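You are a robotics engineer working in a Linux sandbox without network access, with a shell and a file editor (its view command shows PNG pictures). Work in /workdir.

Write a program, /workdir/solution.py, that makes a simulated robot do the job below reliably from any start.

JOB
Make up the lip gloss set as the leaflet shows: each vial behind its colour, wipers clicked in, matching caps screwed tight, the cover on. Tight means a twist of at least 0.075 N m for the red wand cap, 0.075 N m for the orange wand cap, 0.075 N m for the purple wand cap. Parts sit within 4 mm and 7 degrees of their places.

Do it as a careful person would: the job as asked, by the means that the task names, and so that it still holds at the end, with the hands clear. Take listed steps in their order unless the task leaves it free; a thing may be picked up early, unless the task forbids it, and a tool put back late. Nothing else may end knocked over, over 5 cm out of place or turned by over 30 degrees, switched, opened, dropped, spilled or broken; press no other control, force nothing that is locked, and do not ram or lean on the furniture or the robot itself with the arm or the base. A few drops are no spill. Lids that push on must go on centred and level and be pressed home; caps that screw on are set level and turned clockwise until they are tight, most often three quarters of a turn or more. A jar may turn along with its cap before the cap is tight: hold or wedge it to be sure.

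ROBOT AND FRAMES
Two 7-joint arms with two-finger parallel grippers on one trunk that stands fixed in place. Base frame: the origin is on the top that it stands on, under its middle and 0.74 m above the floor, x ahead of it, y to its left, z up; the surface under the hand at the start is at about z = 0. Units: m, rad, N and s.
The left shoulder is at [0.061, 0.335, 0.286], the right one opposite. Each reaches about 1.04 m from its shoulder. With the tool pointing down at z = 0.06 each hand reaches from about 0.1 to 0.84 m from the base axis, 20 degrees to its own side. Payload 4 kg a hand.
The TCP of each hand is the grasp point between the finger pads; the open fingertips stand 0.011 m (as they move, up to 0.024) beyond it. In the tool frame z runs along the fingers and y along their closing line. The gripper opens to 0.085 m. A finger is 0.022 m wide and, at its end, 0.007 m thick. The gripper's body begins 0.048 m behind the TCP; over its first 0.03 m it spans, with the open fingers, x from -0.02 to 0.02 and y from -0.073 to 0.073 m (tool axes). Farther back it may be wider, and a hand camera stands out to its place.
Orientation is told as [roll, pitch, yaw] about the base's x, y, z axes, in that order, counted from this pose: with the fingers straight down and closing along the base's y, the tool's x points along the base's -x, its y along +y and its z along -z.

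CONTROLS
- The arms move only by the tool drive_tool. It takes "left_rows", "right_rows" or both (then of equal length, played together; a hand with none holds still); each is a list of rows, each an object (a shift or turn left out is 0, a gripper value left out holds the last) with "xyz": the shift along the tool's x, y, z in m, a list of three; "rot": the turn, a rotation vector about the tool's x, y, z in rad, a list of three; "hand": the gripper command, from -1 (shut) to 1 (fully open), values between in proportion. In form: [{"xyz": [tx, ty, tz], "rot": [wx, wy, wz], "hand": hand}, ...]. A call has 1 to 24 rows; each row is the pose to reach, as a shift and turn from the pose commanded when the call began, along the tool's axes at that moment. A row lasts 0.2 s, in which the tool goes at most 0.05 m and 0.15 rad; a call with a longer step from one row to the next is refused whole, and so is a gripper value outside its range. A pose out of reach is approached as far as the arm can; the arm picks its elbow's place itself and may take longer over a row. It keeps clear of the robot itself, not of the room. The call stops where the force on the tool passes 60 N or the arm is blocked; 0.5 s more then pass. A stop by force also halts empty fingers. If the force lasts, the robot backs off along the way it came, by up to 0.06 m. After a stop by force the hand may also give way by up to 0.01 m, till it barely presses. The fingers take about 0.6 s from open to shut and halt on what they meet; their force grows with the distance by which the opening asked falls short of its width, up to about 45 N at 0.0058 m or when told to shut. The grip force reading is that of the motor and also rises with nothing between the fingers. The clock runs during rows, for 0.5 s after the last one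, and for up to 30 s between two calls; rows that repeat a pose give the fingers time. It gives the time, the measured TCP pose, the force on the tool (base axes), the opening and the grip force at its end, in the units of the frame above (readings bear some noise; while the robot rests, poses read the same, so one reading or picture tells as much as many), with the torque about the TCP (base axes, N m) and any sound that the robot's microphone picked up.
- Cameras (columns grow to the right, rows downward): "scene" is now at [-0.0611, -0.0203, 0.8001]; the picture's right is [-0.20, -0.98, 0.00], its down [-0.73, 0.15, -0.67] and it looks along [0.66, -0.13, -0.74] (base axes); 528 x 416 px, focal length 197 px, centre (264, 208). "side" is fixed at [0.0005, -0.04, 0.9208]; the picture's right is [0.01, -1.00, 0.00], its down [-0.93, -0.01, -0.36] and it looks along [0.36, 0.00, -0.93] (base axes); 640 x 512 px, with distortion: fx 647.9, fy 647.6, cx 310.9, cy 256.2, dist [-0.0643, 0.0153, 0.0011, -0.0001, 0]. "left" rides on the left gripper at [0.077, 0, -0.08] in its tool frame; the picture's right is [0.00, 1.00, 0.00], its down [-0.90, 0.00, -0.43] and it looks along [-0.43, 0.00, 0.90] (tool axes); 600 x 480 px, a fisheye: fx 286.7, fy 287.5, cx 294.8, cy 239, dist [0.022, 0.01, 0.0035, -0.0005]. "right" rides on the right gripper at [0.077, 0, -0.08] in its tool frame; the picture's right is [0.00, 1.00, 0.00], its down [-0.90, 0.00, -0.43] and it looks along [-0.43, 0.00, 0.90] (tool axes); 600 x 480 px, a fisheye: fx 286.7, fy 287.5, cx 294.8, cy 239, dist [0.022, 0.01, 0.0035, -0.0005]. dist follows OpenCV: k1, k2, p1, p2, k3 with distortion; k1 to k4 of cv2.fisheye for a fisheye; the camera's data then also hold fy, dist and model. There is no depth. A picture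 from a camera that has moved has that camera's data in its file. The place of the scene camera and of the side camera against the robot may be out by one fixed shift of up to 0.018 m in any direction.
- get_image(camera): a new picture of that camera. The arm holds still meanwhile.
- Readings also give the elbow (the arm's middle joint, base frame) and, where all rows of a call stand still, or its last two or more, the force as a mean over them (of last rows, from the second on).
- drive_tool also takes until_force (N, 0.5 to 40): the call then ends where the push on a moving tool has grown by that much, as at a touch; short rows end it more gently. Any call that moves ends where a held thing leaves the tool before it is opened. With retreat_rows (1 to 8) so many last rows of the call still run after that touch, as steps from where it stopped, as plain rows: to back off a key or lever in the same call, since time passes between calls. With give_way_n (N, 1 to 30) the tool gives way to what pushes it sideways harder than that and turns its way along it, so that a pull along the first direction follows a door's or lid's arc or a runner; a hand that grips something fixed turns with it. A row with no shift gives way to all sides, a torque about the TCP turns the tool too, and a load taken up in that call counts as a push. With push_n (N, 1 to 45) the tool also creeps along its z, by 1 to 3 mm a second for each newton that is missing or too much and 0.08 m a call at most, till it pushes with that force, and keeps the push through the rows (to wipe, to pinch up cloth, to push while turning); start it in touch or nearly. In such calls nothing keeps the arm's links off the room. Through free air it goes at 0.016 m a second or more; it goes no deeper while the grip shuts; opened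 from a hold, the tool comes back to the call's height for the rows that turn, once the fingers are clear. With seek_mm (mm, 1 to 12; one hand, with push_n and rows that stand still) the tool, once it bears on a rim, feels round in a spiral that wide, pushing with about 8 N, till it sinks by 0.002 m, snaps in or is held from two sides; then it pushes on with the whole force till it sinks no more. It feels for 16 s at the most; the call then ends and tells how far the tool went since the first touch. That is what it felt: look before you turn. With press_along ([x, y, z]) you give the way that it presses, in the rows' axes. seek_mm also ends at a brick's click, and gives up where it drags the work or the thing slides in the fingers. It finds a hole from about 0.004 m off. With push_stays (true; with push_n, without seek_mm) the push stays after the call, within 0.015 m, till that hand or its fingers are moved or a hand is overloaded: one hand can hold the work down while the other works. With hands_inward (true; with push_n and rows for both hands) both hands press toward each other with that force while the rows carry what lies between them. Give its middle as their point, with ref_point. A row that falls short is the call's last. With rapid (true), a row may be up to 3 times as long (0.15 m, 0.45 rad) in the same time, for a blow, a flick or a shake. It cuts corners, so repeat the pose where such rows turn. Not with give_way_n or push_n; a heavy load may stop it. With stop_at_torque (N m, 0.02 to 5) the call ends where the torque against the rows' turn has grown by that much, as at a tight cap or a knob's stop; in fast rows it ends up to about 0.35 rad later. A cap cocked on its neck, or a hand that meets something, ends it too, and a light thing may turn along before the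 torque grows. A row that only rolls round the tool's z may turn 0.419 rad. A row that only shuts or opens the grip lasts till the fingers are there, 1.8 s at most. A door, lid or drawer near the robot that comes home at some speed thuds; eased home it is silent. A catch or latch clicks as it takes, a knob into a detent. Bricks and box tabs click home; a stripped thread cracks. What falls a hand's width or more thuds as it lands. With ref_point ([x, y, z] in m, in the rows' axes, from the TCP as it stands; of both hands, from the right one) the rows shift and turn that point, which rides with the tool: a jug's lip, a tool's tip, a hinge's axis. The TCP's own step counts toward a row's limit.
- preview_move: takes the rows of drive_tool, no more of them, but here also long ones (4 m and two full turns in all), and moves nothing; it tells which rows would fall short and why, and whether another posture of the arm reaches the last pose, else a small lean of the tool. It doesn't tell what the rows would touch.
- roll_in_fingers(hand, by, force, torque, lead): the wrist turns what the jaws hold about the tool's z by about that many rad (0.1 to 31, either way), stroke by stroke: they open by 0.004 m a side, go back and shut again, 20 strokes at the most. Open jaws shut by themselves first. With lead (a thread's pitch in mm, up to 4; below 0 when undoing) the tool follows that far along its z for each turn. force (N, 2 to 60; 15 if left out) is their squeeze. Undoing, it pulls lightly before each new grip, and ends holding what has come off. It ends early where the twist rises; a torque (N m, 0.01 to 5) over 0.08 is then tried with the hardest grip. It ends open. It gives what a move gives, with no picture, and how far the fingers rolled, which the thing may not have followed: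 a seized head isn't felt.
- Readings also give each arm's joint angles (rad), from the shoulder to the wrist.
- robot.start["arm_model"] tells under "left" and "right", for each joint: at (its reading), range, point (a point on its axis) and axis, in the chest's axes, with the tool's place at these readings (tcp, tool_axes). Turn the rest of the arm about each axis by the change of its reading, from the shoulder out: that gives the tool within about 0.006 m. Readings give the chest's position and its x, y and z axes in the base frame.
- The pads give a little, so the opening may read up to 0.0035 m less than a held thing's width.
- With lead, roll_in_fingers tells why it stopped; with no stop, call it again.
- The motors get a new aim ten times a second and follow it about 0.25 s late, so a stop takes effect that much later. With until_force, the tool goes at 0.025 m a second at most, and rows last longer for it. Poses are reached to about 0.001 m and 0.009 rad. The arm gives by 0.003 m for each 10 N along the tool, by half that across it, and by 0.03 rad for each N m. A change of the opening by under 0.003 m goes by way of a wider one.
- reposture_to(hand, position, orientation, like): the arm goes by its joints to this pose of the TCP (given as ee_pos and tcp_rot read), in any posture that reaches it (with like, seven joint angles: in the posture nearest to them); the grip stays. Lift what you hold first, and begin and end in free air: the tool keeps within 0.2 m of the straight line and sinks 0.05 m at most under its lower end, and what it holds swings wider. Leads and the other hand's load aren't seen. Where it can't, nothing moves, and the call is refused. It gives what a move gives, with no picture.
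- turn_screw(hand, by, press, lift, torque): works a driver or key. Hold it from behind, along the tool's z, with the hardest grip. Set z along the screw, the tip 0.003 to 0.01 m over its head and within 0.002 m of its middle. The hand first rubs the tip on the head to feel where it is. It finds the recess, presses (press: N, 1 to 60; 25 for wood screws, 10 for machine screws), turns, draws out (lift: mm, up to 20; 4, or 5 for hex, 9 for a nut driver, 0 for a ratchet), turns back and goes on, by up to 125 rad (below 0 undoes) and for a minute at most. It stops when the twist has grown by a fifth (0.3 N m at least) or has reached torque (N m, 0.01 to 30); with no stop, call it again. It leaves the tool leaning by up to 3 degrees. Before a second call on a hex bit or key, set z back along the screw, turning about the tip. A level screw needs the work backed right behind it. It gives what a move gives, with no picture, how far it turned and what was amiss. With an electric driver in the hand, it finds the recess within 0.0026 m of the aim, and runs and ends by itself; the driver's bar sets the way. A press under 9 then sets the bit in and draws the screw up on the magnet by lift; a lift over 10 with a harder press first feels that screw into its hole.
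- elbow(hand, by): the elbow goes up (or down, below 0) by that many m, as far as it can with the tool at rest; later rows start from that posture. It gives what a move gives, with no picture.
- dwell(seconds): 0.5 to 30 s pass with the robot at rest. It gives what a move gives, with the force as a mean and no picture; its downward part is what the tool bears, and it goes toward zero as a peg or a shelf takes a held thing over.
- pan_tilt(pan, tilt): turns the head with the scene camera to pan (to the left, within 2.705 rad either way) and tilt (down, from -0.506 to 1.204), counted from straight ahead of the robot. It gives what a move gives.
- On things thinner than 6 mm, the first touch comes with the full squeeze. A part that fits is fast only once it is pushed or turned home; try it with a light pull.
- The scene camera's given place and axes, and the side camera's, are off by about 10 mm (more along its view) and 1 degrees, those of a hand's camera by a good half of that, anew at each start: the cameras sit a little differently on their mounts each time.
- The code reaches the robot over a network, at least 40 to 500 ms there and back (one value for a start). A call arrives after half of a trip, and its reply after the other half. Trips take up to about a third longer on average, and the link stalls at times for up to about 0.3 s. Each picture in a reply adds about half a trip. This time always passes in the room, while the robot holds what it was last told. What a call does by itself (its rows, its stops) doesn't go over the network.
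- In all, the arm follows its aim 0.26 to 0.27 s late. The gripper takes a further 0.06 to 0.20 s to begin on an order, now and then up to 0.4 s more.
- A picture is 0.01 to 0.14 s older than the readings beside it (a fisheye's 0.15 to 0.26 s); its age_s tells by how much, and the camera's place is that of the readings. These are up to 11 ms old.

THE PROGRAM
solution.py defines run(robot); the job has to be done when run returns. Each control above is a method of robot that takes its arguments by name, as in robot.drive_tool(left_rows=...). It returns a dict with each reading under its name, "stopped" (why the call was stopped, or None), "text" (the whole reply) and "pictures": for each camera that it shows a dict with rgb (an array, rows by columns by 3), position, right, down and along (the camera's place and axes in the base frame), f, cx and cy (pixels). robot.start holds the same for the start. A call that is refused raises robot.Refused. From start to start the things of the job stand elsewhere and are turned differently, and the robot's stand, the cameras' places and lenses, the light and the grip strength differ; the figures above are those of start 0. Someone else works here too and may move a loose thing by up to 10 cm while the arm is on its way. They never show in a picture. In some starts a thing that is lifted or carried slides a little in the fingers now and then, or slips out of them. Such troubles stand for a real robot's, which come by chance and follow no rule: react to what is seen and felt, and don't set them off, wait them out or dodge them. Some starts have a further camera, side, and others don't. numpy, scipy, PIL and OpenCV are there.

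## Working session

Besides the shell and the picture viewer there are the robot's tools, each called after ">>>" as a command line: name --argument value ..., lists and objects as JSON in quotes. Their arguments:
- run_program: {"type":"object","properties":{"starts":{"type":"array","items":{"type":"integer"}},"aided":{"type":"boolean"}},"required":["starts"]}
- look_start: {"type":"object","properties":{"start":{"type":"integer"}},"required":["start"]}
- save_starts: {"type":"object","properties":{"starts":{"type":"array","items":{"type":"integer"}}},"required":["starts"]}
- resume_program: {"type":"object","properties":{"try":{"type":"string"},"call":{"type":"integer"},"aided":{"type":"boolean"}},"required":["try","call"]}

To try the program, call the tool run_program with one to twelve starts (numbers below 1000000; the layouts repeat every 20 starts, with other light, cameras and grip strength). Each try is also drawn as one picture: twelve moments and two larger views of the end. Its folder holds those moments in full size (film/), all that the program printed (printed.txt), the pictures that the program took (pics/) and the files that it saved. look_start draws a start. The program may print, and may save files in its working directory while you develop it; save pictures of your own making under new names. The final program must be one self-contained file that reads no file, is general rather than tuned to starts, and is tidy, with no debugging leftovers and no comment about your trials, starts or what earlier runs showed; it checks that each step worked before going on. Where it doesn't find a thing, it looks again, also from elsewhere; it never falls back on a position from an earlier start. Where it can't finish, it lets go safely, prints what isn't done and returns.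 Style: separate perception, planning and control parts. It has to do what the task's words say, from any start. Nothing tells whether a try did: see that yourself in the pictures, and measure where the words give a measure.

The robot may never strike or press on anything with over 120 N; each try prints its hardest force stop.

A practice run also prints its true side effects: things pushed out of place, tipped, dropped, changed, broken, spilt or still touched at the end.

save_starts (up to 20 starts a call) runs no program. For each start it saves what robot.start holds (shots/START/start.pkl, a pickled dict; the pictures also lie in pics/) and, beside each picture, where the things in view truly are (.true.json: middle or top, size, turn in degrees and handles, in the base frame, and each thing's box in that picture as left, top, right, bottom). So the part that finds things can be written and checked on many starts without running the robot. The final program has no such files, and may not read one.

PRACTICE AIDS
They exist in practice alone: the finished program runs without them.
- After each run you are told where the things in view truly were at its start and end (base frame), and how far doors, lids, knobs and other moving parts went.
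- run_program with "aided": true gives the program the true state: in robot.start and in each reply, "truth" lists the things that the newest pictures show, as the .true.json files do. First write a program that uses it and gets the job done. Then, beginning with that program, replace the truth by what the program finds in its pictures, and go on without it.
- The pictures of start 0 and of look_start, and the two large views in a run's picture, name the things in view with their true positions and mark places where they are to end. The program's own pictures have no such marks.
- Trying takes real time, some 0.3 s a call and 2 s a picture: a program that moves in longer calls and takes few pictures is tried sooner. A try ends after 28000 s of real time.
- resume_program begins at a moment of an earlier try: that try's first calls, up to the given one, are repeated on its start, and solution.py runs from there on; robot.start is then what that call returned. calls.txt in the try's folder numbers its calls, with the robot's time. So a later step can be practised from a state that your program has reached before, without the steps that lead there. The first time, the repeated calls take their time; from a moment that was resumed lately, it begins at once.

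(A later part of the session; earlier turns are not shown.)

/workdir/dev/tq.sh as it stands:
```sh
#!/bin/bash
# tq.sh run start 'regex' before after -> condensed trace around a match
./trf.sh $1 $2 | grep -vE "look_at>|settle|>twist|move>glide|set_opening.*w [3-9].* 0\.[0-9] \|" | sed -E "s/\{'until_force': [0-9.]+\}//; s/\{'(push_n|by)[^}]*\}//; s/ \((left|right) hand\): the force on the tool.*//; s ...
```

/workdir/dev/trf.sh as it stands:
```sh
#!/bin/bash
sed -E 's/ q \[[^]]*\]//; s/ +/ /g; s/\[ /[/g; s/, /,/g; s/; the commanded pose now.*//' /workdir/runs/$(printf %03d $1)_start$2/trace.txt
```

View /workdir/runs/024_start48/film.png

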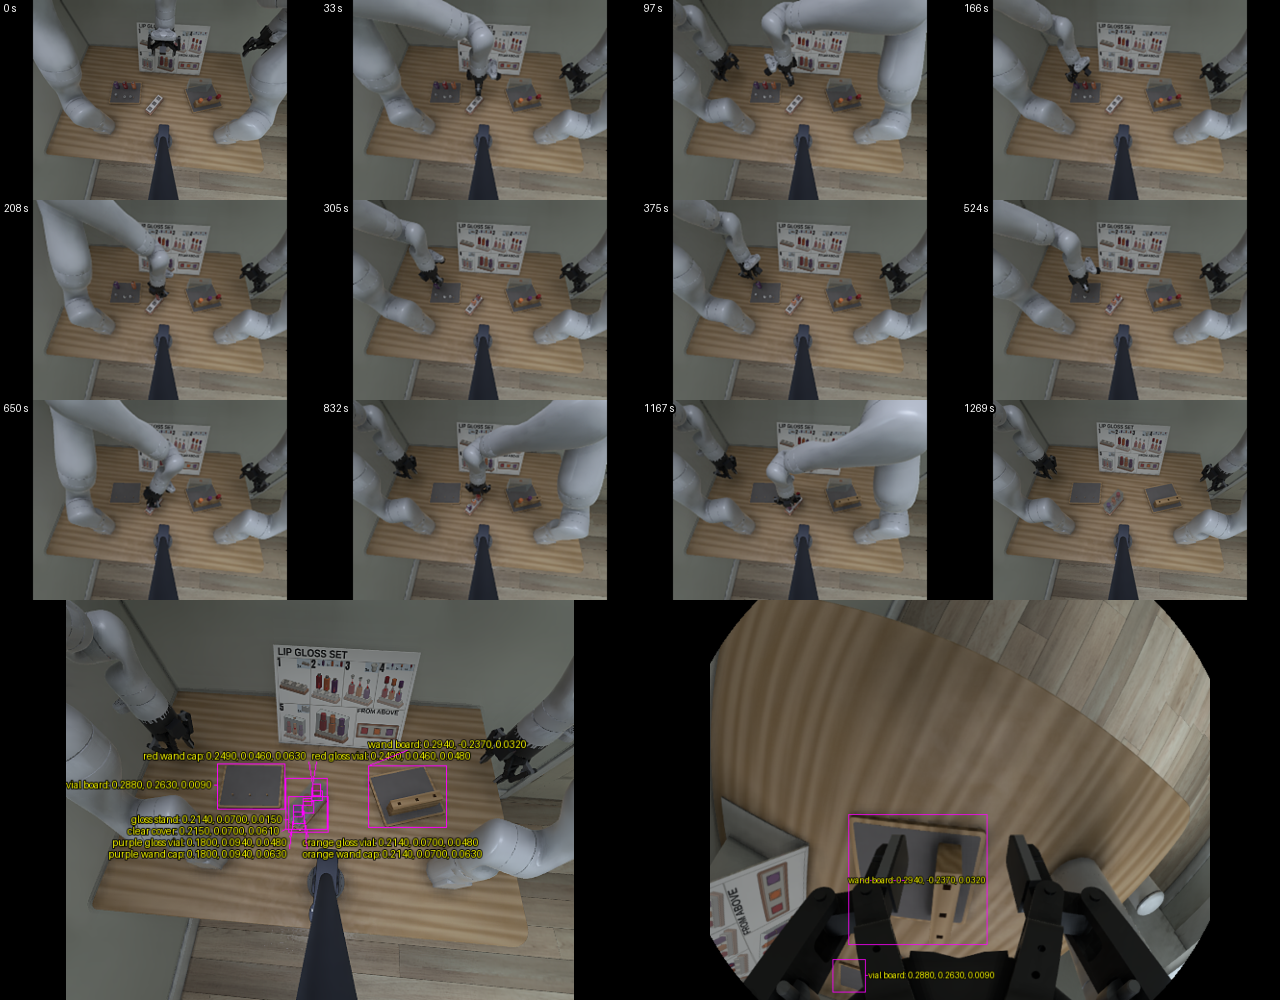

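```bash
cd /workdir/dev; ./trf.sh 24 48 | grep -vE "look_at>|settle|>twist|move>glide" | sed -E "s/\{'until_force': [0-9.]+\}//; s/ t=[0-9]+ [a-z_]+>/ /" | grep -B5 -A7 "SETBACK" | cut -c1-230; echo ------; ./tq.sh 24 45 SETBACK 5 14
```

```text
#108 fit_vial>fetch>take>look PIC 36
 CONF purple vial True sup 0.83/88 [319.3 319.9 9. ] [0. 0. 4.6] 
#109 fetch>take>descend>glide>fly  L [318.9 320. 65. ] [-0.002,0.002,-3.051] F [0.5,-0.4,0.2] T [-0.02,0.01,0.0] w 37.1 0.0 | 
#110 fetch>take>grasp>squeeze>set_opening L [318.9 320. 65.1] [-0.002,0.002,-3.051] F [-0.2,0.0,0.1] T [0.02,0.0,-0.02] w 21.9 21.7 | 
#111 fetch>take>glide>fly L [319.3 319.8 85.4] [-0.002,0.002,-3.051] F [0.0,-0.8,0.1] T [0.01,-0.01,0.0] w 21.9 21.3 | 
 SETBACK the purple vial slipped out of the fingers
 LOC purple vial [38,37] True sup 0.91 1.3s [320. 321.1 9.6] [-0. 0. 3.3] 
 LOC purple vial [39,40] True sup 0.91 0.2s [319.8 320.8 9. ] [-0. -0. 5.2] 
#121 fetch>take>move>swing>reposture L [325.2 320.8 153.2] [0.0,-0.347,-3.052] F [0.1,1.4,0.8] T [0.0,0.01,-0.02] w 18.0 0.0 | 
#122 fetch>take>set_opening L [325.2 320.8 153.1] [0.0,-0.347,-3.052] F [0.8,-0.1,0.3] T [0.02,0.0,0.01] w 36.8 0.1 | 
#123 fetch>take>descend>glide>fly  L [324.8 321.8 118.5] [0.0,-0.347,-3.052] F [-0.2,-0.5,0.0] T [-0.01,0.0,0.01] w 36.8 0.0 | 
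#124 fit_vial>fetch>take>look PIC 41
 CONF purple vial True sup 0.83/107 [319.8 320.8 9. ] [-0. -0. 5.] 
#125 fetch>take>descend>glide>fly  L [324.5 321.2 65.7] [0.0,-0.351,-3.052] F [0.5,-0.3,-0.8] T [0.02,0.04,-0.02] w 36.8 0.0 | 
#126 fetch>take>grasp>squeeze>set_opening L [324.7 321.2 65.8] [0.0,-0.349,-3.052] F [0.2,0.4,0.7] T [-0.01,0.04,0.02] w 22.0 21.7 | 
#127 fetch>take>glide>fly L [323.6 320.8 85.2] [0.0,-0.349,-3.052] F [0.2,0.2,-0.9] T [0.01,0.01,0.02] w 22.0 21.4 | 
#129 insert>hover>move>swing>reposture L [292.3 197.8 193.4] [-0.004,-0.349,2.934] F [0.2,0.0,0.0] T [-0.01,0.04,-0.02] w 18.2 0.1 | heard: thud / stopped (left hand): the held thing left the tool; the commanded pose is now the me
 SETBACK the purple vial slipped out of the fingers
 LOC purple vial [43,42] True sup 0.95 1.2s [322. 306.2 9.7] [0. -0. 2.6] 
 LOC purple vial [44,45] True sup 0.97 0.2s [322. 306.2 9. ] [0. -0. 2.8] 
#138 fetch>take>move>swing>reposture L [322.3 306.2 150.6] [0.002,0.0,-3.093] F [-0.3,0.0,0.2] T [0.01,-0.04,0.0] w 18.2 0.1 | 
#139 fetch>take>set_opening L [322.3 306.2 150.6] [0.002,0.0,-3.093] F [-0.6,0.4,0.0] T [-0.01,0.03,-0.02] w 36.6 0.0 | 
#140 fetch>take>descend>glide>fly  L [322.8 307.3 117.7] [0.003,0.0,-3.093] F [-0.5,0.5,0.3] T [-0.02,0.01,0.03] w 36.6 0.1 | 
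#141 fit_vial>fetch>take>look PIC 46
 CONF purple vial True sup 0.89/88 [322. 306.2 9. ] [0. 0. 2.9] 
------
 CONF wiper True sup 1.00/48 [309.9 358. 9.5] [0. -0. -0.] 
#169 fetch>take>descend>glide>fly  L [318.4 358. 39. ] [0.0,-0.349,3.14] F [-0.1,-0.5,0.6] T [-0.02,0.02,0.02] w 28.9 0.1 | 
#170 fetch>take>grasp>squeeze>set_opening L [318.5 358. 39. ] [0.0,-0.349,3.14] F [-0.4,0.0,1.3] T [0.06,-0.04,0.0] w 13.5 13.1 | 
#171 fetch>take>glide>fly L [318.5 359.4 59. ] [0.0,-0.349,3.14] F [0.0,1.0,0.6] T [-0.02,-0.02,0.01] w 13.5 12.5 | 
#173 insert>hover>move>swing>reposture L [304.9 173.7 165.9] [-0.004,-0.353,2.629] F [0.1,0.5,0.1] T [0.02,0.0,-0.02] w 8.5 0.0 | stopped (left hand): the held thing left the tool; the commanded pose is now the
 SETBACK the wiper slipped out of the fingers
#175 set_down>move>swing>reposture L [328.7 358.3 194.8] [0.0,-0.353,3.142] F [0.4,-0.3,-0.2] T [0.01,0.0,-0.02] w 8.5 0.0 | 
#176 set_down>lower>feel  L [328.9 357.7 102.9] [-0.005,-0.348,3.142] F [0.4,-0.3,0.1] T [0.03,0.05,-0.01] w 8.5 0.2 | 
#177 set_down>lower>feel  L [328.6 358.4 74.8] [-0.005,-0.348,3.142] F [-0.8,1.1,0.1] T [-0.02,-0.03,0.01] w 8.5 0.0 | 
#179 set_down>lower>feel  L [330. 357.2 56.6] [-0.005,-0.348,3.142] F [-0.7,-0.8,-0.3] T [0.01,-0.02,0.02] w 8.5 0.1 | 
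#180 set_down>let_go>release>set_opening L [330.1 357.1 56.5] [0.0,-0.346,3.14] F [0.1,0.6,-0.2] T [0.02,-0.01,0.0] w 25.1 0.1 | 
 LOC wiper [50,51] True sup 0.79 1.7s [345.5 243.4 4.9] [0. 79. -9.9] 
 LOC wiper [52,53,54] True sup 0.90 0.2s [346.4 243.8 4.9] [0. 79. -3.6] 
#192 fetch>take>move>swing>reposture L [366.6 242.4 152.3] [0.002,-0.597,3.08] F [-0.2,-0.1,0.0] T [0.01,-0.02,0.03] w 25.1 0.0 | 
#193 fetch>take>set_opening L [366.7 242.7 152.5] [0.002,-0.595,3.083] F [0.0,-0.1,-0.8] T [0.01,0.02,-0.02] w 29.4 0.0 | 
#194 fetch>take>descend>glide>fly  L [368.2 242.3 54.3] [-0.004,-0.588,3.075] F [0.7,-0.7,0.3] T [-0.03,0.03,0.01] w 29.4 0.0 | 
#195 fit_wiper>fetch>take>look PIC 55
 CONF wiper True sup 0.81/52 [346.4 243.9 4.9] [0. 79. -3.2] 
#196 fetch>take>descend>glide>fly  L [368.1 242.1 28.6] [-0.004,-0.59,3.075] F [-0.4,-0.2,-0.5] T [0.02,0.0,0.03] w 29.4 0.0 | 
#198 fetch>take>grasp>squeeze>set_opening L [367. 242.8 29. ] [-0.004,-0.588,3.075] F [-0.2,-0.8,0.0] T [-0.01,-0.02,-0.01] w 13.3 10.0 | 
```

>>> run_program --starts '[49,50,51,52,53,55,56,57]'

```text
start 49: the program ran to its end; ended at 1042 s after 406 calls; force stops 0; side effects: none; picture: runs/025_start49/film.png
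truly, at the start (base frame, m): gloss stand middle [0.256, 0.008, 0.015], turned -180.0 degrees; red gloss vial middle [0.369, 0.327, 0.044], turned -108.0 degrees; orange gloss vial middle [0.352, 0.274, 0.044], turned -108.0 degrees; purple gloss vial middle [0.385, 0.379, 0.044], turned -108.0 degrees; clear cover middle [0.357, -0.154, 0.058], turned -95.0 degrees; white wiper middle [0.316, 0.401, 0.017], turned -108.0 degrees; red wand cap middle [0.258, -0.201, 0.055], turned -95.0 degrees; white wiper middle [0.286, 0.366, 0.017], turned -142.0 degrees; orange wand cap middle [0.267, -0.091, 0.055], turned -95.0 degrees; white wiper middle [0.282, 0.297, 0.017], turned -108.0 degrees; purple wand cap middle [0.262, -0.146, 0.055], turned -95.0 degrees; wand board middle [0.307, -0.15, 0.032], turned -95.0 degrees; gloss set leaflet middle [0.564, 0.053, 0.133], turned -90.0 degrees; vial board middle [0.335, 0.337, 0.009], turned -108.0 degrees
truly, at the end (base frame, m): gloss stand middle [0.256, 0.008, 0.015], turned 179.0 degrees; red gloss vial middle [0.298, 0.007, 0.048], turned 87.0 degrees; orange gloss vial middle [0.256, 0.008, 0.048], turned -93.0 degrees; purple gloss vial middle [0.214, 0.009, 0.048], turned -93.0 degrees; clear cover middle [0.256, 0.009, 0.061], turned 179.0 degrees; white wiper middle [0.214, 0.009, 0.078], turned -77.0 degrees; red wand cap middle [0.298, 0.007, 0.063], turned -67.0 degrees; white wiper middle [0.256, 0.008, 0.078], turned -116.0 degrees; orange wand cap middle [0.256, 0.008, 0.063], turned -157.0 degrees; white wiper middle [0.298, 0.007, 0.078], turned -154.0 degrees; purple wand cap middle [0.214, 0.009, 0.063], turned -128.0 degrees; vial board middle [0.335, 0.337, 0.009], turned -108.0 degrees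; wand board middle [0.307, -0.15, 0.032], turned -95.0 degrees
The set is made up.

start 50: the program ran to its end; ended at 1119 s after 411 calls; force stops 0; side effects: none; picture: runs/025_start50/film.png
truly, at the start (base frame, m): gloss stand middle [0.339, -0.011, 0.015], turned -113.0 degrees; red gloss vial middle [0.33, 0.235, 0.044], turned -93.0 degrees; orange gloss vial middle [0.328, 0.18, 0.044], turned -93.0 degrees; purple gloss vial middle [0.317, 0.286, 0.044], turned -33.0 degrees; clear cover middle [0.334, -0.271, 0.058], turned -97.0 degrees; white wiper middle [0.26, 0.294, 0.017], turned -93.0 degrees; red wand cap middle [0.233, -0.315, 0.055], turned -97.0 degrees; white wiper middle [0.257, 0.239, 0.017], turned -93.0 degrees; orange wand cap middle [0.246, -0.206, 0.055], turned -97.0 degrees; white wiper middle [0.27, 0.178, 0.017], turned 136.0 degrees; purple wand cap middle [0.239, -0.261, 0.055], turned -97.0 degrees; gloss set leaflet middle [0.543, -0.051, 0.133], turned -92.0 degrees; vial board middle [0.295, 0.237, 0.009], turned -93.0 degrees; wand board middle [0.284, -0.266, 0.032], turned -97.0 degrees
truly, at the end (base frame, m): gloss stand middle [0.338, -0.01, 0.015], turned -115.0 degrees; red gloss vial middle [0.356, 0.028, 0.048], turned -27.0 degrees; orange gloss vial middle [0.338, -0.01, 0.048], turned 153.0 degrees; purple gloss vial middle [0.32, -0.048, 0.048], turned -117.0 degrees; clear cover middle [0.338, -0.01, 0.061], turned -116.0 degrees; white wiper middle [0.32, -0.048, 0.078], turned 146.0 degrees; red wand cap middle [0.356, 0.028, 0.063], turned 169.0 degrees; white wiper middle [0.338, -0.01, 0.078], turned 165.0 degrees; orange wand cap middle [0.338, -0.01, 0.063],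 turned -69.0 degrees; white wiper middle [0.356, 0.028, 0.078], turned 62.0 degrees; purple wand cap middle [0.32, -0.048, 0.063], turned -69.0 degrees; wand board middle [0.284, -0.266, 0.032], turned -97.0 degrees; vial board middle [0.295, 0.237, 0.009], turned -93.0 degrees; gloss set leaflet middle [0.543, -0.051, 0.133], turned -92.0 degrees
The set is made up.

start 51: the program ran to its end; ended at 1042 s after 404 calls; force stops 0; side effects: none; picture: runs/025_start51/film.png
truly, at the start (base frame, m): gloss stand middle [0.306, 0.02, 0.015], turned 134.0 degrees; red gloss vial middle [0.338, 0.277, 0.044], turned -118.0 degrees; orange gloss vial middle [0.325, 0.238, 0.044], turned -104.0 degrees; purple gloss vial middle [0.351, 0.345, 0.044], turned -104.0 degrees; clear cover middle [0.328, -0.212, 0.058], turned -84.0 degrees; white wiper middle [0.28, 0.362, 0.017], turned -104.0 degrees; red wand cap middle [0.24, -0.277, 0.055], turned -84.0 degrees; white wiper middle [0.267, 0.309, 0.017], turned -104.0 degrees; orange wand cap middle [0.228, -0.167, 0.055], turned -84.0 degrees; white wiper middle [0.254, 0.255, 0.017], turned -104.0 degrees; purple wand cap middle [0.234, -0.222, 0.055], turned -84.0 degrees; gloss set leaflet middle [0.545, 0.093, 0.133], turned -88.0 degrees; wand board middle [0.279, -0.217, 0.032], turned -84.0 degrees; vial board middle [0.304, 0.3, 0.009], turned -104.0 degrees; post board middle [0.565, 0.008, 0.671], turned -90.0 degrees
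truly, at the end (base frame, m): gloss stand middle [0.307, 0.019, 0.015], turned 131.0 degrees; red gloss vial middle [0.334, -0.012, 0.048], turned 131.0 degrees; orange gloss vial middle [0.306, 0.019, 0.048], turned -140.0 degrees; purple gloss vial middle [0.279, 0.051, 0.048], turned -141.0 degrees; clear cover middle [0.306, 0.019, 0.061], turned -48.0 degrees; white wiper middle [0.279, 0.051, 0.078], turned -172.0 degrees; red wand cap middle [0.334, -0.012, 0.063], turned 35.0 degrees; white wiper middle [0.306, 0.019, 0.078], turned -175.0 degrees; orange wand cap middle [0.306, 0.019, 0.063], turned 4.0 degrees; white wiper middle [0.334, -0.012, 0.078], turned -98.0 degrees; purple wand cap middle [0.279, 0.051, 0.063], turned 3.0 degrees; vial board middle [0.304, 0.3, 0.009], turned -104.0 degrees; wand board middle [0.279, -0.217, 0.032], turned -84.0 degrees; gloss set leaflet middle [0.545, 0.093, 0.133], turned -88.0 degrees
The set is made up.

start 52: the program ran to its end; ended at 1092 s after 429 calls; force stops 0; side effects: none; picture: runs/025_start52/film.png
truly, at the start (base frame, m): gloss stand middle [0.334, 0.078, 0.015], turned -68.0 degrees; red gloss vial middle [0.289, 0.308, 0.044], turned -97.0 degrees; orange gloss vial middle [0.282, 0.253, 0.044], turned -97.0 degrees; purple gloss vial middle [0.295, 0.362, 0.044], turned -97.0 degrees; clear cover middle [0.309, -0.173, 0.058], turned -86.0 degrees; white wiper middle [0.232, 0.38, 0.017], turned 10.0 degrees; red wand cap middle [0.218, -0.234, 0.055], turned -86.0 degrees; white wiper middle [0.23, 0.33, 0.017], turned 159.0 degrees; orange wand cap middle [0.21, -0.125, 0.055], turned -86.0 degrees; white wiper middle [0.23, 0.276, 0.017], turned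 -45.0 degrees; purple wand cap middle [0.214, -0.179, 0.055], turned -86.0 degrees; gloss set leaflet middle [0.51, 0.054, 0.133], turned -87.0 degrees; wand board middle [0.259, -0.176, 0.032], turned -86.0 degrees; vial board middle [0.254, 0.312, 0.009], turned -97.0 degrees
truly, at the end (base frame, m): gloss stand middle [0.334, 0.079, 0.015], turned -71.0 degrees; red gloss vial middle [0.32, 0.118, 0.048], turned 109.0 degrees; orange gloss vial middle [0.334, 0.078, 0.048], turned -163.0 degrees; purple gloss vial middle [0.348, 0.039, 0.048], turned -163.0 degrees; clear cover middle [0.334, 0.079, 0.061], turned -71.0 degrees; white wiper middle [0.334, 0.078, 0.078], turned -87.0 degrees; red wand cap middle [0.32, 0.118, 0.063], turned -149.0 degrees; white wiper middle [0.32, 0.118, 0.078], turned 65.0 degrees; orange wand cap middle [0.334, 0.078, 0.063], turned -60.0 degrees; white wiper middle [0.348, 0.039, 0.078], turned -111.0 degrees; purple wand cap middle [0.348, 0.039, 0.063], turned 1.0 degrees; vial board middle [0.254, 0.312, 0.009], turned -97.0 degrees; wand board middle [0.259, -0.176, 0.032], turned -86.0 degrees; gloss set leaflet middle [0.51, 0.054, 0.133], turned -87.0 degrees
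Trying again: the wiper is no longer where it was
The set is made up.

start 53: the program ran to its end; ended at 1276 s after 497 calls; force stops 0; side effects: none; picture: runs/025_start53/film.png
truly, at the start (base frame, m): gloss stand middle [0.292, 0.043, 0.015], turned -46.0 degrees; red gloss vial middle [0.389, 0.291, 0.044], turned -92.0 degrees; orange gloss vial middle [0.387, 0.236, 0.044], turned -92.0 degrees; purple gloss vial middle [0.402, 0.364, 0.044], turned 97.0 degrees; clear cover middle [0.372, -0.252, 0.058], turned -69.0 degrees; white wiper middle [0.31, 0.36, 0.017], turned -109.0 degrees; red wand cap middle [0.304, -0.338, 0.055], turned -69.0 degrees; white wiper middle [0.316, 0.294, 0.017], turned -92.0 degrees; orange wand cap middle [0.264, -0.235, 0.055], turned -69.0 degrees; white wiper middle [0.314, 0.239, 0.017], turned -92.0 degrees; purple wand cap middle [0.284, -0.287, 0.055], turned -69.0 degrees; gloss set leaflet middle [0.568, 0.02, 0.133], turned -90.0 degrees; wand board middle [0.326, -0.27, 0.032], turned -69.0 degrees; vial board middle [0.354, 0.292, 0.009], turned -92.0 degrees; pearl knob middle [0.51, -0.037, 0.678], turned -90.0 degrees; top frame middle [0.537, 0.063, 0.684], turned -90.0 degrees
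truly, at the end (base frame, m): gloss stand middle [0.291, 0.042, 0.015], turned -48.0 degrees; red gloss vial middle [0.263, 0.073, 0.048], turned -49.0 degrees; orange gloss vial middle [0.291, 0.042, 0.048], turned -139.0 degrees; purple gloss vial middle [0.319, 0.01, 0.048], turned 40.0 degrees; clear cover middle [0.291, 0.042, 0.061], turned -48.0 degrees; white wiper middle [0.319, 0.01, 0.078], turned 92.0 degrees; red wand cap middle [0.263, 0.073, 0.063], turned 79.0 degrees; white wiper middle [0.291, 0.042, 0.078], turned -63.0 degrees; orange wand cap middle [0.291, 0.042, 0.063], turned 15.0 degrees; purple wand cap middle [0.319, 0.01, 0.063], turned 46.0 degrees; wand board middle [0.326, -0.27, 0.032], turned -69.0 degrees; vial board middle [0.352, 0.292, 0.009], turned -92.0 degrees
Trying again: the orange vial slipped out of the fingers
Trying again: the cover slipped out of the fingers
The set is made up.

start 55: the program ran to its end; ended at 1096 s after 434 calls; force stops 0; side effects: none; picture: runs/025_start55/film.png
truly, at the start (base frame, m): gloss stand middle [0.298, 0.039, 0.015], turned -29.0 degrees; red gloss vial middle [0.345, 0.293, 0.044], turned -93.0 degrees; orange gloss vial middle [0.341, 0.238, 0.044], turned -93.0 degrees; purple gloss vial middle [0.328, 0.343, 0.044], turned -15.0 degrees; clear cover middle [0.37, -0.255, 0.058], turned -104.0 degrees; white wiper middle [0.275, 0.352, 0.017], turned -93.0 degrees; red wand cap middle [0.265, -0.286, 0.055], turned -104.0 degrees; white wiper middle [0.272, 0.297, 0.017], turned -93.0 degrees; orange wand cap middle [0.291, -0.179, 0.055], turned -104.0 degrees; white wiper middle [0.283, 0.238, 0.017], turned 161.0 degrees; purple wand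 cap middle [0.278, -0.232, 0.055], turned -104.0 degrees; gloss set leaflet middle [0.549, 0.044, 0.133], turned -91.0 degrees; wand board middle [0.322, -0.243, 0.032], turned -104.0 degrees; vial board middle [0.31, 0.295, 0.009], turned -93.0 degrees; pearl knob middle [0.51, -0.087, 0.678], turned -90.0 degrees; post board middle [0.565, 0.008, 0.671], turned -90.0 degrees
truly, at the end (base frame, m): gloss stand middle [0.298, 0.039, 0.015], turned -31.0 degrees; red gloss vial middle [0.262, 0.061, 0.048], turned -32.0 degrees; orange gloss vial middle [0.298, 0.039, 0.048], turned -122.0 degrees; purple gloss vial middle [0.334, 0.018, 0.048], turned -32.0 degrees; clear cover middle [0.298, 0.04, 0.061], turned 149.0 degrees; white wiper middle [0.334, 0.018, 0.078], turned -157.0 degrees; red wand cap middle [0.262, 0.061, 0.063], turned -107.0 degrees; white wiper middle [0.298, 0.039, 0.078], turned -128.0 degrees; orange wand cap middle [0.298, 0.039, 0.063], turned -136.0 degrees; white wiper middle [0.262, 0.061, 0.078], turned 129.0 degrees; purple wand cap middle [0.334, 0.018, 0.063], turned -167.0 degrees; vial board middle [0.311, 0.295, 0.009], turned -94.0 degrees; wand board middle [0.322, -0.243, 0.032], turned -104.0 degrees; gloss set leaflet middle [0.549, 0.044, 0.133], turned -91.0 degrees
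The set is made up.

start 56: the program ran to its end; ended at 1090 s after 417 calls; force stops 0; side effects: none; picture: runs/025_start56/film.png
truly, at the start (base frame, m): gloss stand middle [0.278, 0.03, 0.015], turned 1.0 degrees; red gloss vial middle [0.33, 0.315, 0.044], turned 57.0 degrees; orange gloss vial middle [0.308, 0.246, 0.044], turned -92.0 degrees; purple gloss vial middle [0.329, 0.37, 0.044], turned 97.0 degrees; clear cover middle [0.295, -0.176, 0.058], turned -58.0 degrees; white wiper middle [0.238, 0.358, 0.017], turned -92.0 degrees; red wand cap middle [0.243, -0.273, 0.055], turned -58.0 degrees; white wiper middle [0.237, 0.303, 0.017], turned -92.0 degrees; orange wand cap middle [0.186, -0.18, 0.055], turned -58.0 degrees; white wiper middle [0.235, 0.248, 0.017], turned -92.0 degrees; purple wand cap middle [0.215, -0.226, 0.055], turned -58.0 degrees; gloss set leaflet middle [0.502, 0.094, 0.133], turned -88.0 degrees; wand board middle [0.253, -0.203, 0.032], turned -58.0 degrees; vial board middle [0.275, 0.302, 0.009], turned -92.0 degrees
truly, at the end (base frame, m): gloss stand middle [0.278, 0.031, 0.015], turned 0.0 degrees; red gloss vial middle [0.236, 0.031, 0.048], turned -92.0 degrees; orange gloss vial middle [0.278, 0.031, 0.048], turned -92.0 degrees; purple gloss vial middle [0.32, 0.03, 0.048], turned 88.0 degrees; clear cover middle [0.278, 0.03, 0.061], turned 180.0 degrees; white wiper middle [0.32, 0.03, 0.078], turned -125.0 degrees; red wand cap middle [0.236, 0.031, 0.063], turned -59.0 degrees; white wiper middle [0.278, 0.031, 0.078], turned -125.0 degrees; orange wand cap middle [0.278, 0.031, 0.063], turned -120.0 degrees; white wiper middle [0.236, 0.031, 0.078], turned -75.0 degrees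; purple wand cap middle [0.32, 0.03, 0.063], turned -90.0 degrees; vial board middle [0.275, 0.302, 0.009], turned -92.0 degrees; wand board middle [0.253, -0.203, 0.032], turned -58.0 degrees; gloss set leaflet middle [0.502, 0.094, 0.133], turned -88.0 degrees
The set is made up.

start 57: the program ran to its end; ended at 1356 s after 486 calls; force stops 0; side effects: none; picture: runs/025_start57/film.png
truly, at the start (base frame, m): gloss stand middle [0.283, 0.152, 0.015], turned 101.0 degrees; red gloss vial middle [0.276, 0.382, 0.044], turned -95.0 degrees; orange gloss vial middle [0.271, 0.327, 0.044], turned -95.0 degrees; purple gloss vial middle [0.281, 0.437, 0.044], turned -95.0 degrees; clear cover middle [0.265, -0.144, 0.058], turned -83.0 degrees; white wiper middle [0.208, 0.444, 0.017], turned -95.0 degrees; red wand cap middle [0.177, -0.21, 0.055], turned -83.0 degrees; white wiper middle [0.203, 0.389, 0.017], turned -95.0 degrees; orange wand cap middle [0.165, -0.1, 0.055], turned -83.0 degrees; white wiper middle [0.198, 0.334, 0.017], turned -95.0 degrees; purple wand cap middle [0.153, -0.149, 0.055], turned 62.0 degrees; gloss set leaflet middle [0.455, 0.092, 0.133], turned -92.0 degrees; wand board middle [0.216, -0.15, 0.032], turned -83.0 degrees; vial board middle [0.241, 0.385, 0.009], turned -95.0 degrees
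truly, at the end (base frame, m): gloss stand middle [0.283, 0.153, 0.015], turned 98.0 degrees; red gloss vial middle [0.289, 0.111, 0.048], turned 97.0 degrees; orange gloss vial middle [0.283, 0.153, 0.048], turned -84.0 degrees; purple gloss vial middle [0.278, 0.195, 0.048], turned 96.0 degrees; clear cover middle [0.284, 0.153, 0.061], turned -82.0 degrees; white wiper middle [0.278, 0.195, 0.078], turned 131.0 degrees; red wand cap middle [0.289, 0.111, 0.063], turned 153.0 degrees; white wiper middle [0.283, 0.153, 0.078], turned 172.0 degrees; orange wand cap middle [0.283, 0.153, 0.063], turned -56.0 degrees; white wiper middle [0.289, 0.111, 0.078], turned -131.0 degrees; purple wand cap middle [0.278, 0.195, 0.063], turned -60.0 degrees; vial board middle [0.241, 0.385, 0.009], turned -95.0 degrees; wand board middle [0.216, -0.15, 0.032], turned -83.0 degrees; gloss set leaflet middle [0.455, 0.092, 0.133], turned -92.0 degrees
The set is made up.
```

```bash
cd /workdir/dev; cat > ck.sh <<'E'
#!/bin/bash
for d in /workdir/runs/$(printf %03d $1)_start*; do s=${d##*start}; echo -n "$s snaps $(./trf.sh $1 $s | grep -c snap) crack $(./trf.sh $1 $s | grep -ci crack) thud $(./trf.sh $1 $s | grep -ci thud) gropes $(grep -c grope $d/trace.txt) twists: "; ./trf.sh $1 $s | grep -E ">twist" | sed -E 's/.* T \[[^,]*,[^,]*,([^]]*)\].*/\1/' | awk '{a+=$1; if(NR%6==0){if(a/6>0.109)printf "%.3f ", a/6; a=0}}'; echo; done
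E
chmod +x ck.sh; ./ck.sh 25; ./trf.sh 25 53 | grep -E "tighten|>spin" | head -24 | cut -c1-250
```

```text
49 snaps 3 crack 0 thud 0 gropes 0 twists: 0.125 0.157 0.120 
50 snaps 3 crack 0 thud 0 gropes 0 twists: 0.133 0.193 0.197 
51 snaps 3 crack 0 thud 0 gropes 0 twists: 0.208 0.167 0.223 
52 snaps 3 crack 0 thud 0 gropes 1 twists: 0.162 0.178 0.213 
53 snaps 3 crack 0 thud 1 gropes 2 twists: 0.178 0.128 0.175 
55 snaps 3 crack 0 thud 0 gropes 0 twists: 0.110 0.145 0.145 0.132 
56 snaps 3 crack 0 thud 0 gropes 1 twists: 0.112 0.140 0.157 
57 snaps 3 crack 0 thud 0 gropes 1 twists: 0.178 0.230 0.110 0.160 
#316 t=833 fit_cap>spin {'by': 16.0,'force': 15.0,'torque': 0.1,'lead': 2.0} R [262.8 71.5 111.4] [-0.005,-0.005,-3.108] F [-0.2,-0.6,1.1] T [-0.01,-0.02,-0.02] w 32.8 0.0 | fingers rolled: 12.392 / strokes: 6 / stopped: the twist at the wrist rose t
#317 t=834 fit_cap>tighten>squeeze>set_opening R [262.8 71.6 111.5] [-0.005,-0.005,-3.108] F [0.7,1.2,-0.6] T [0.03,-0.03,0.01] w 21.8 24.9 | 
#318 t=835 fit_cap>tighten {'push_n': 8} R [263.1 72.2 111.2] [-0.003,-0.005,-3.124] F [-1.0,-2.3,10.3] T [-0.19,0.04,-0.03] w 21.8 24.8 | 
#319 t=836 fit_cap>tighten {'push_n': 8} R [263.3 72. 111.2] [-0.005,-0.007,3.133] F [-1.4,0.0,8.7] T [-0.08,0.11,0.03] w 21.8 24.3 | 
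#320 t=837 fit_cap>tighten {'push_n': 8} R [263.3 71.9 111.2] [-0.005,-0.009,3.119] F [-1.7,0.7,7.7] T [-0.12,0.07,0.18] w 21.8 24.7 | 
#321 t=838 fit_cap>tighten>twist R [263.3 71.9 111.2] [-0.005,-0.009,3.119] F [-1.6,0.9,8.2] T [-0.06,0.04,0.17] w 21.8 24.9 | 
#322 t=839 fit_cap>tighten>twist R [263.3 71.9 111.2] [-0.005,-0.009,3.119] F [-1.7,-0.7,7.6] T [-0.06,0.08,0.19] w 21.8 24.6 | 
#323 t=840 fit_cap>tighten>twist R [263.3 71.9 111.2] [-0.007,-0.009,3.119] F [-2.0,0.2,8.1] T [-0.13,0.07,0.17] w 21.8 24.8 | 
#324 t=842 fit_cap>tighten>twist R [263.4 71.9 111.2] [-0.007,-0.009,3.119] F [-1.3,0.1,7.5] T [-0.05,0.05,0.16] w 21.8 24.9 | 
#325 t=843 fit_cap>tighten>twist R [263.4 71.9 111.2] [-0.007,-0.007,3.119] F [-2.3,0.3,8.1] T [-0.08,0.02,0.17] w 21.8 24.3 | 
#326 t=844 fit_cap>tighten>twist R [263.4 71.9 111.2] [-0.007,-0.007,3.119] F [-2.0,-0.1,7.7] T [-0.09,0.02,0.21] w 21.8 24.4 | 
#368 t=977 fit_cap>spin {'by': 16.0,'force': 15.0,'torque': 0.1,'lead': 2.0} R [291.3 41.8 112.6] [-0.009,-0.007,3.065] F [-0.5,-0.3,-0.1] T [-0.01,0.04,0.0] w 32.8 0.2 | fingers rolled: 12.113 / strokes: 6 / stopped: the twist at the wrist rose to t
#369 t=979 fit_cap>tighten>squeeze>set_opening R [291.3 41.8 112.6] [-0.007,-0.007,3.065] F [-0.2,-0.3,-0.7] T [-0.03,0.0,0.01] w 22.5 18.7 | 
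#370 t=980 fit_cap>tighten {'push_n': 8} R [291.6 42.3 112.3] [-0.007,-0.007,3.041] F [-1.7,-2.4,9.8] T [-0.19,0.12,-0.03] w 22.5 19.2 | 
#371 t=981 fit_cap>tighten {'push_n': 8} R [291.5 42. 112.3] [-0.009,-0.009,3.021] F [-1.9,-0.4,7.6] T [-0.05,0.07,0.07] w 22.5 18.7 | 
#372 t=982 fit_cap>tighten {'push_n': 8} R [291.5 42.1 112.3] [-0.005,-0.007,2.998] F [-0.3,-2.0,7.7] T [-0.14,0.04,0.12] w 22.5 19.0 | 
#373 t=983 fit_cap>tighten>twist R [291.5 42.1 112.3] [-0.005,-0.007,2.998] F [-0.5,-2.0,8.2] T [-0.12,0.0,0.08] w 22.5 19.2 | 
#374 t=984 fit_cap>tighten>twist R [291.5 42.1 112.3] [-0.005,-0.007,2.997] F [-0.3,-1.8,8.5] T [-0.14,0.01,0.08] w 22.5 18.5 | 
#375 t=986 fit_cap>tighten>twist R [291.5 42.1 112.3] [-0.005,-0.007,2.997] F [-0.7,-1.9,8.5] T [-0.12,-0.04,0.05] w 22.5 18.7 | 
#376 t=987 fit_cap>tighten>twist R [291.5 42.1 112.3] [-0.005,-0.007,2.997] F [0.2,-2.3,8.1] T [-0.14,0.01,0.08] w 22.5 19.0 | 
#377 t=988 fit_cap>tighten>twist R [291.5 42.1 112.3] [-0.005,-0.007,2.997] F [-0.9,-1.0,8.4] T [-0.12,0.02,0.1] w 22.5 18.8 | 
#378 t=989 fit_cap>tighten>twist R [291.5 42.1 112.3] [-0.005,-0.007,2.997] F [-0.7,-1.6,8.6] T [-0.16,0.02,0.11] w 22.5 19.0 | 
#379 t=990 fit_cap>tighten {'push_n': 8} R [291.8 41.9 112.2] [-0.007,-0.007,2.977] F [-1.5,-0.3,7.1] T [-0.05,0.03,0.18] w 22.5 18.7 | 
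#380 t=991 fit_cap>tighten>twist R [291.8 41.9 112.2] [-0.007,-0.007,2.977] F [-0.7,-0.5,7.3] T [-0.04,0.05,0.16] w 22.5 18.5 | 
```

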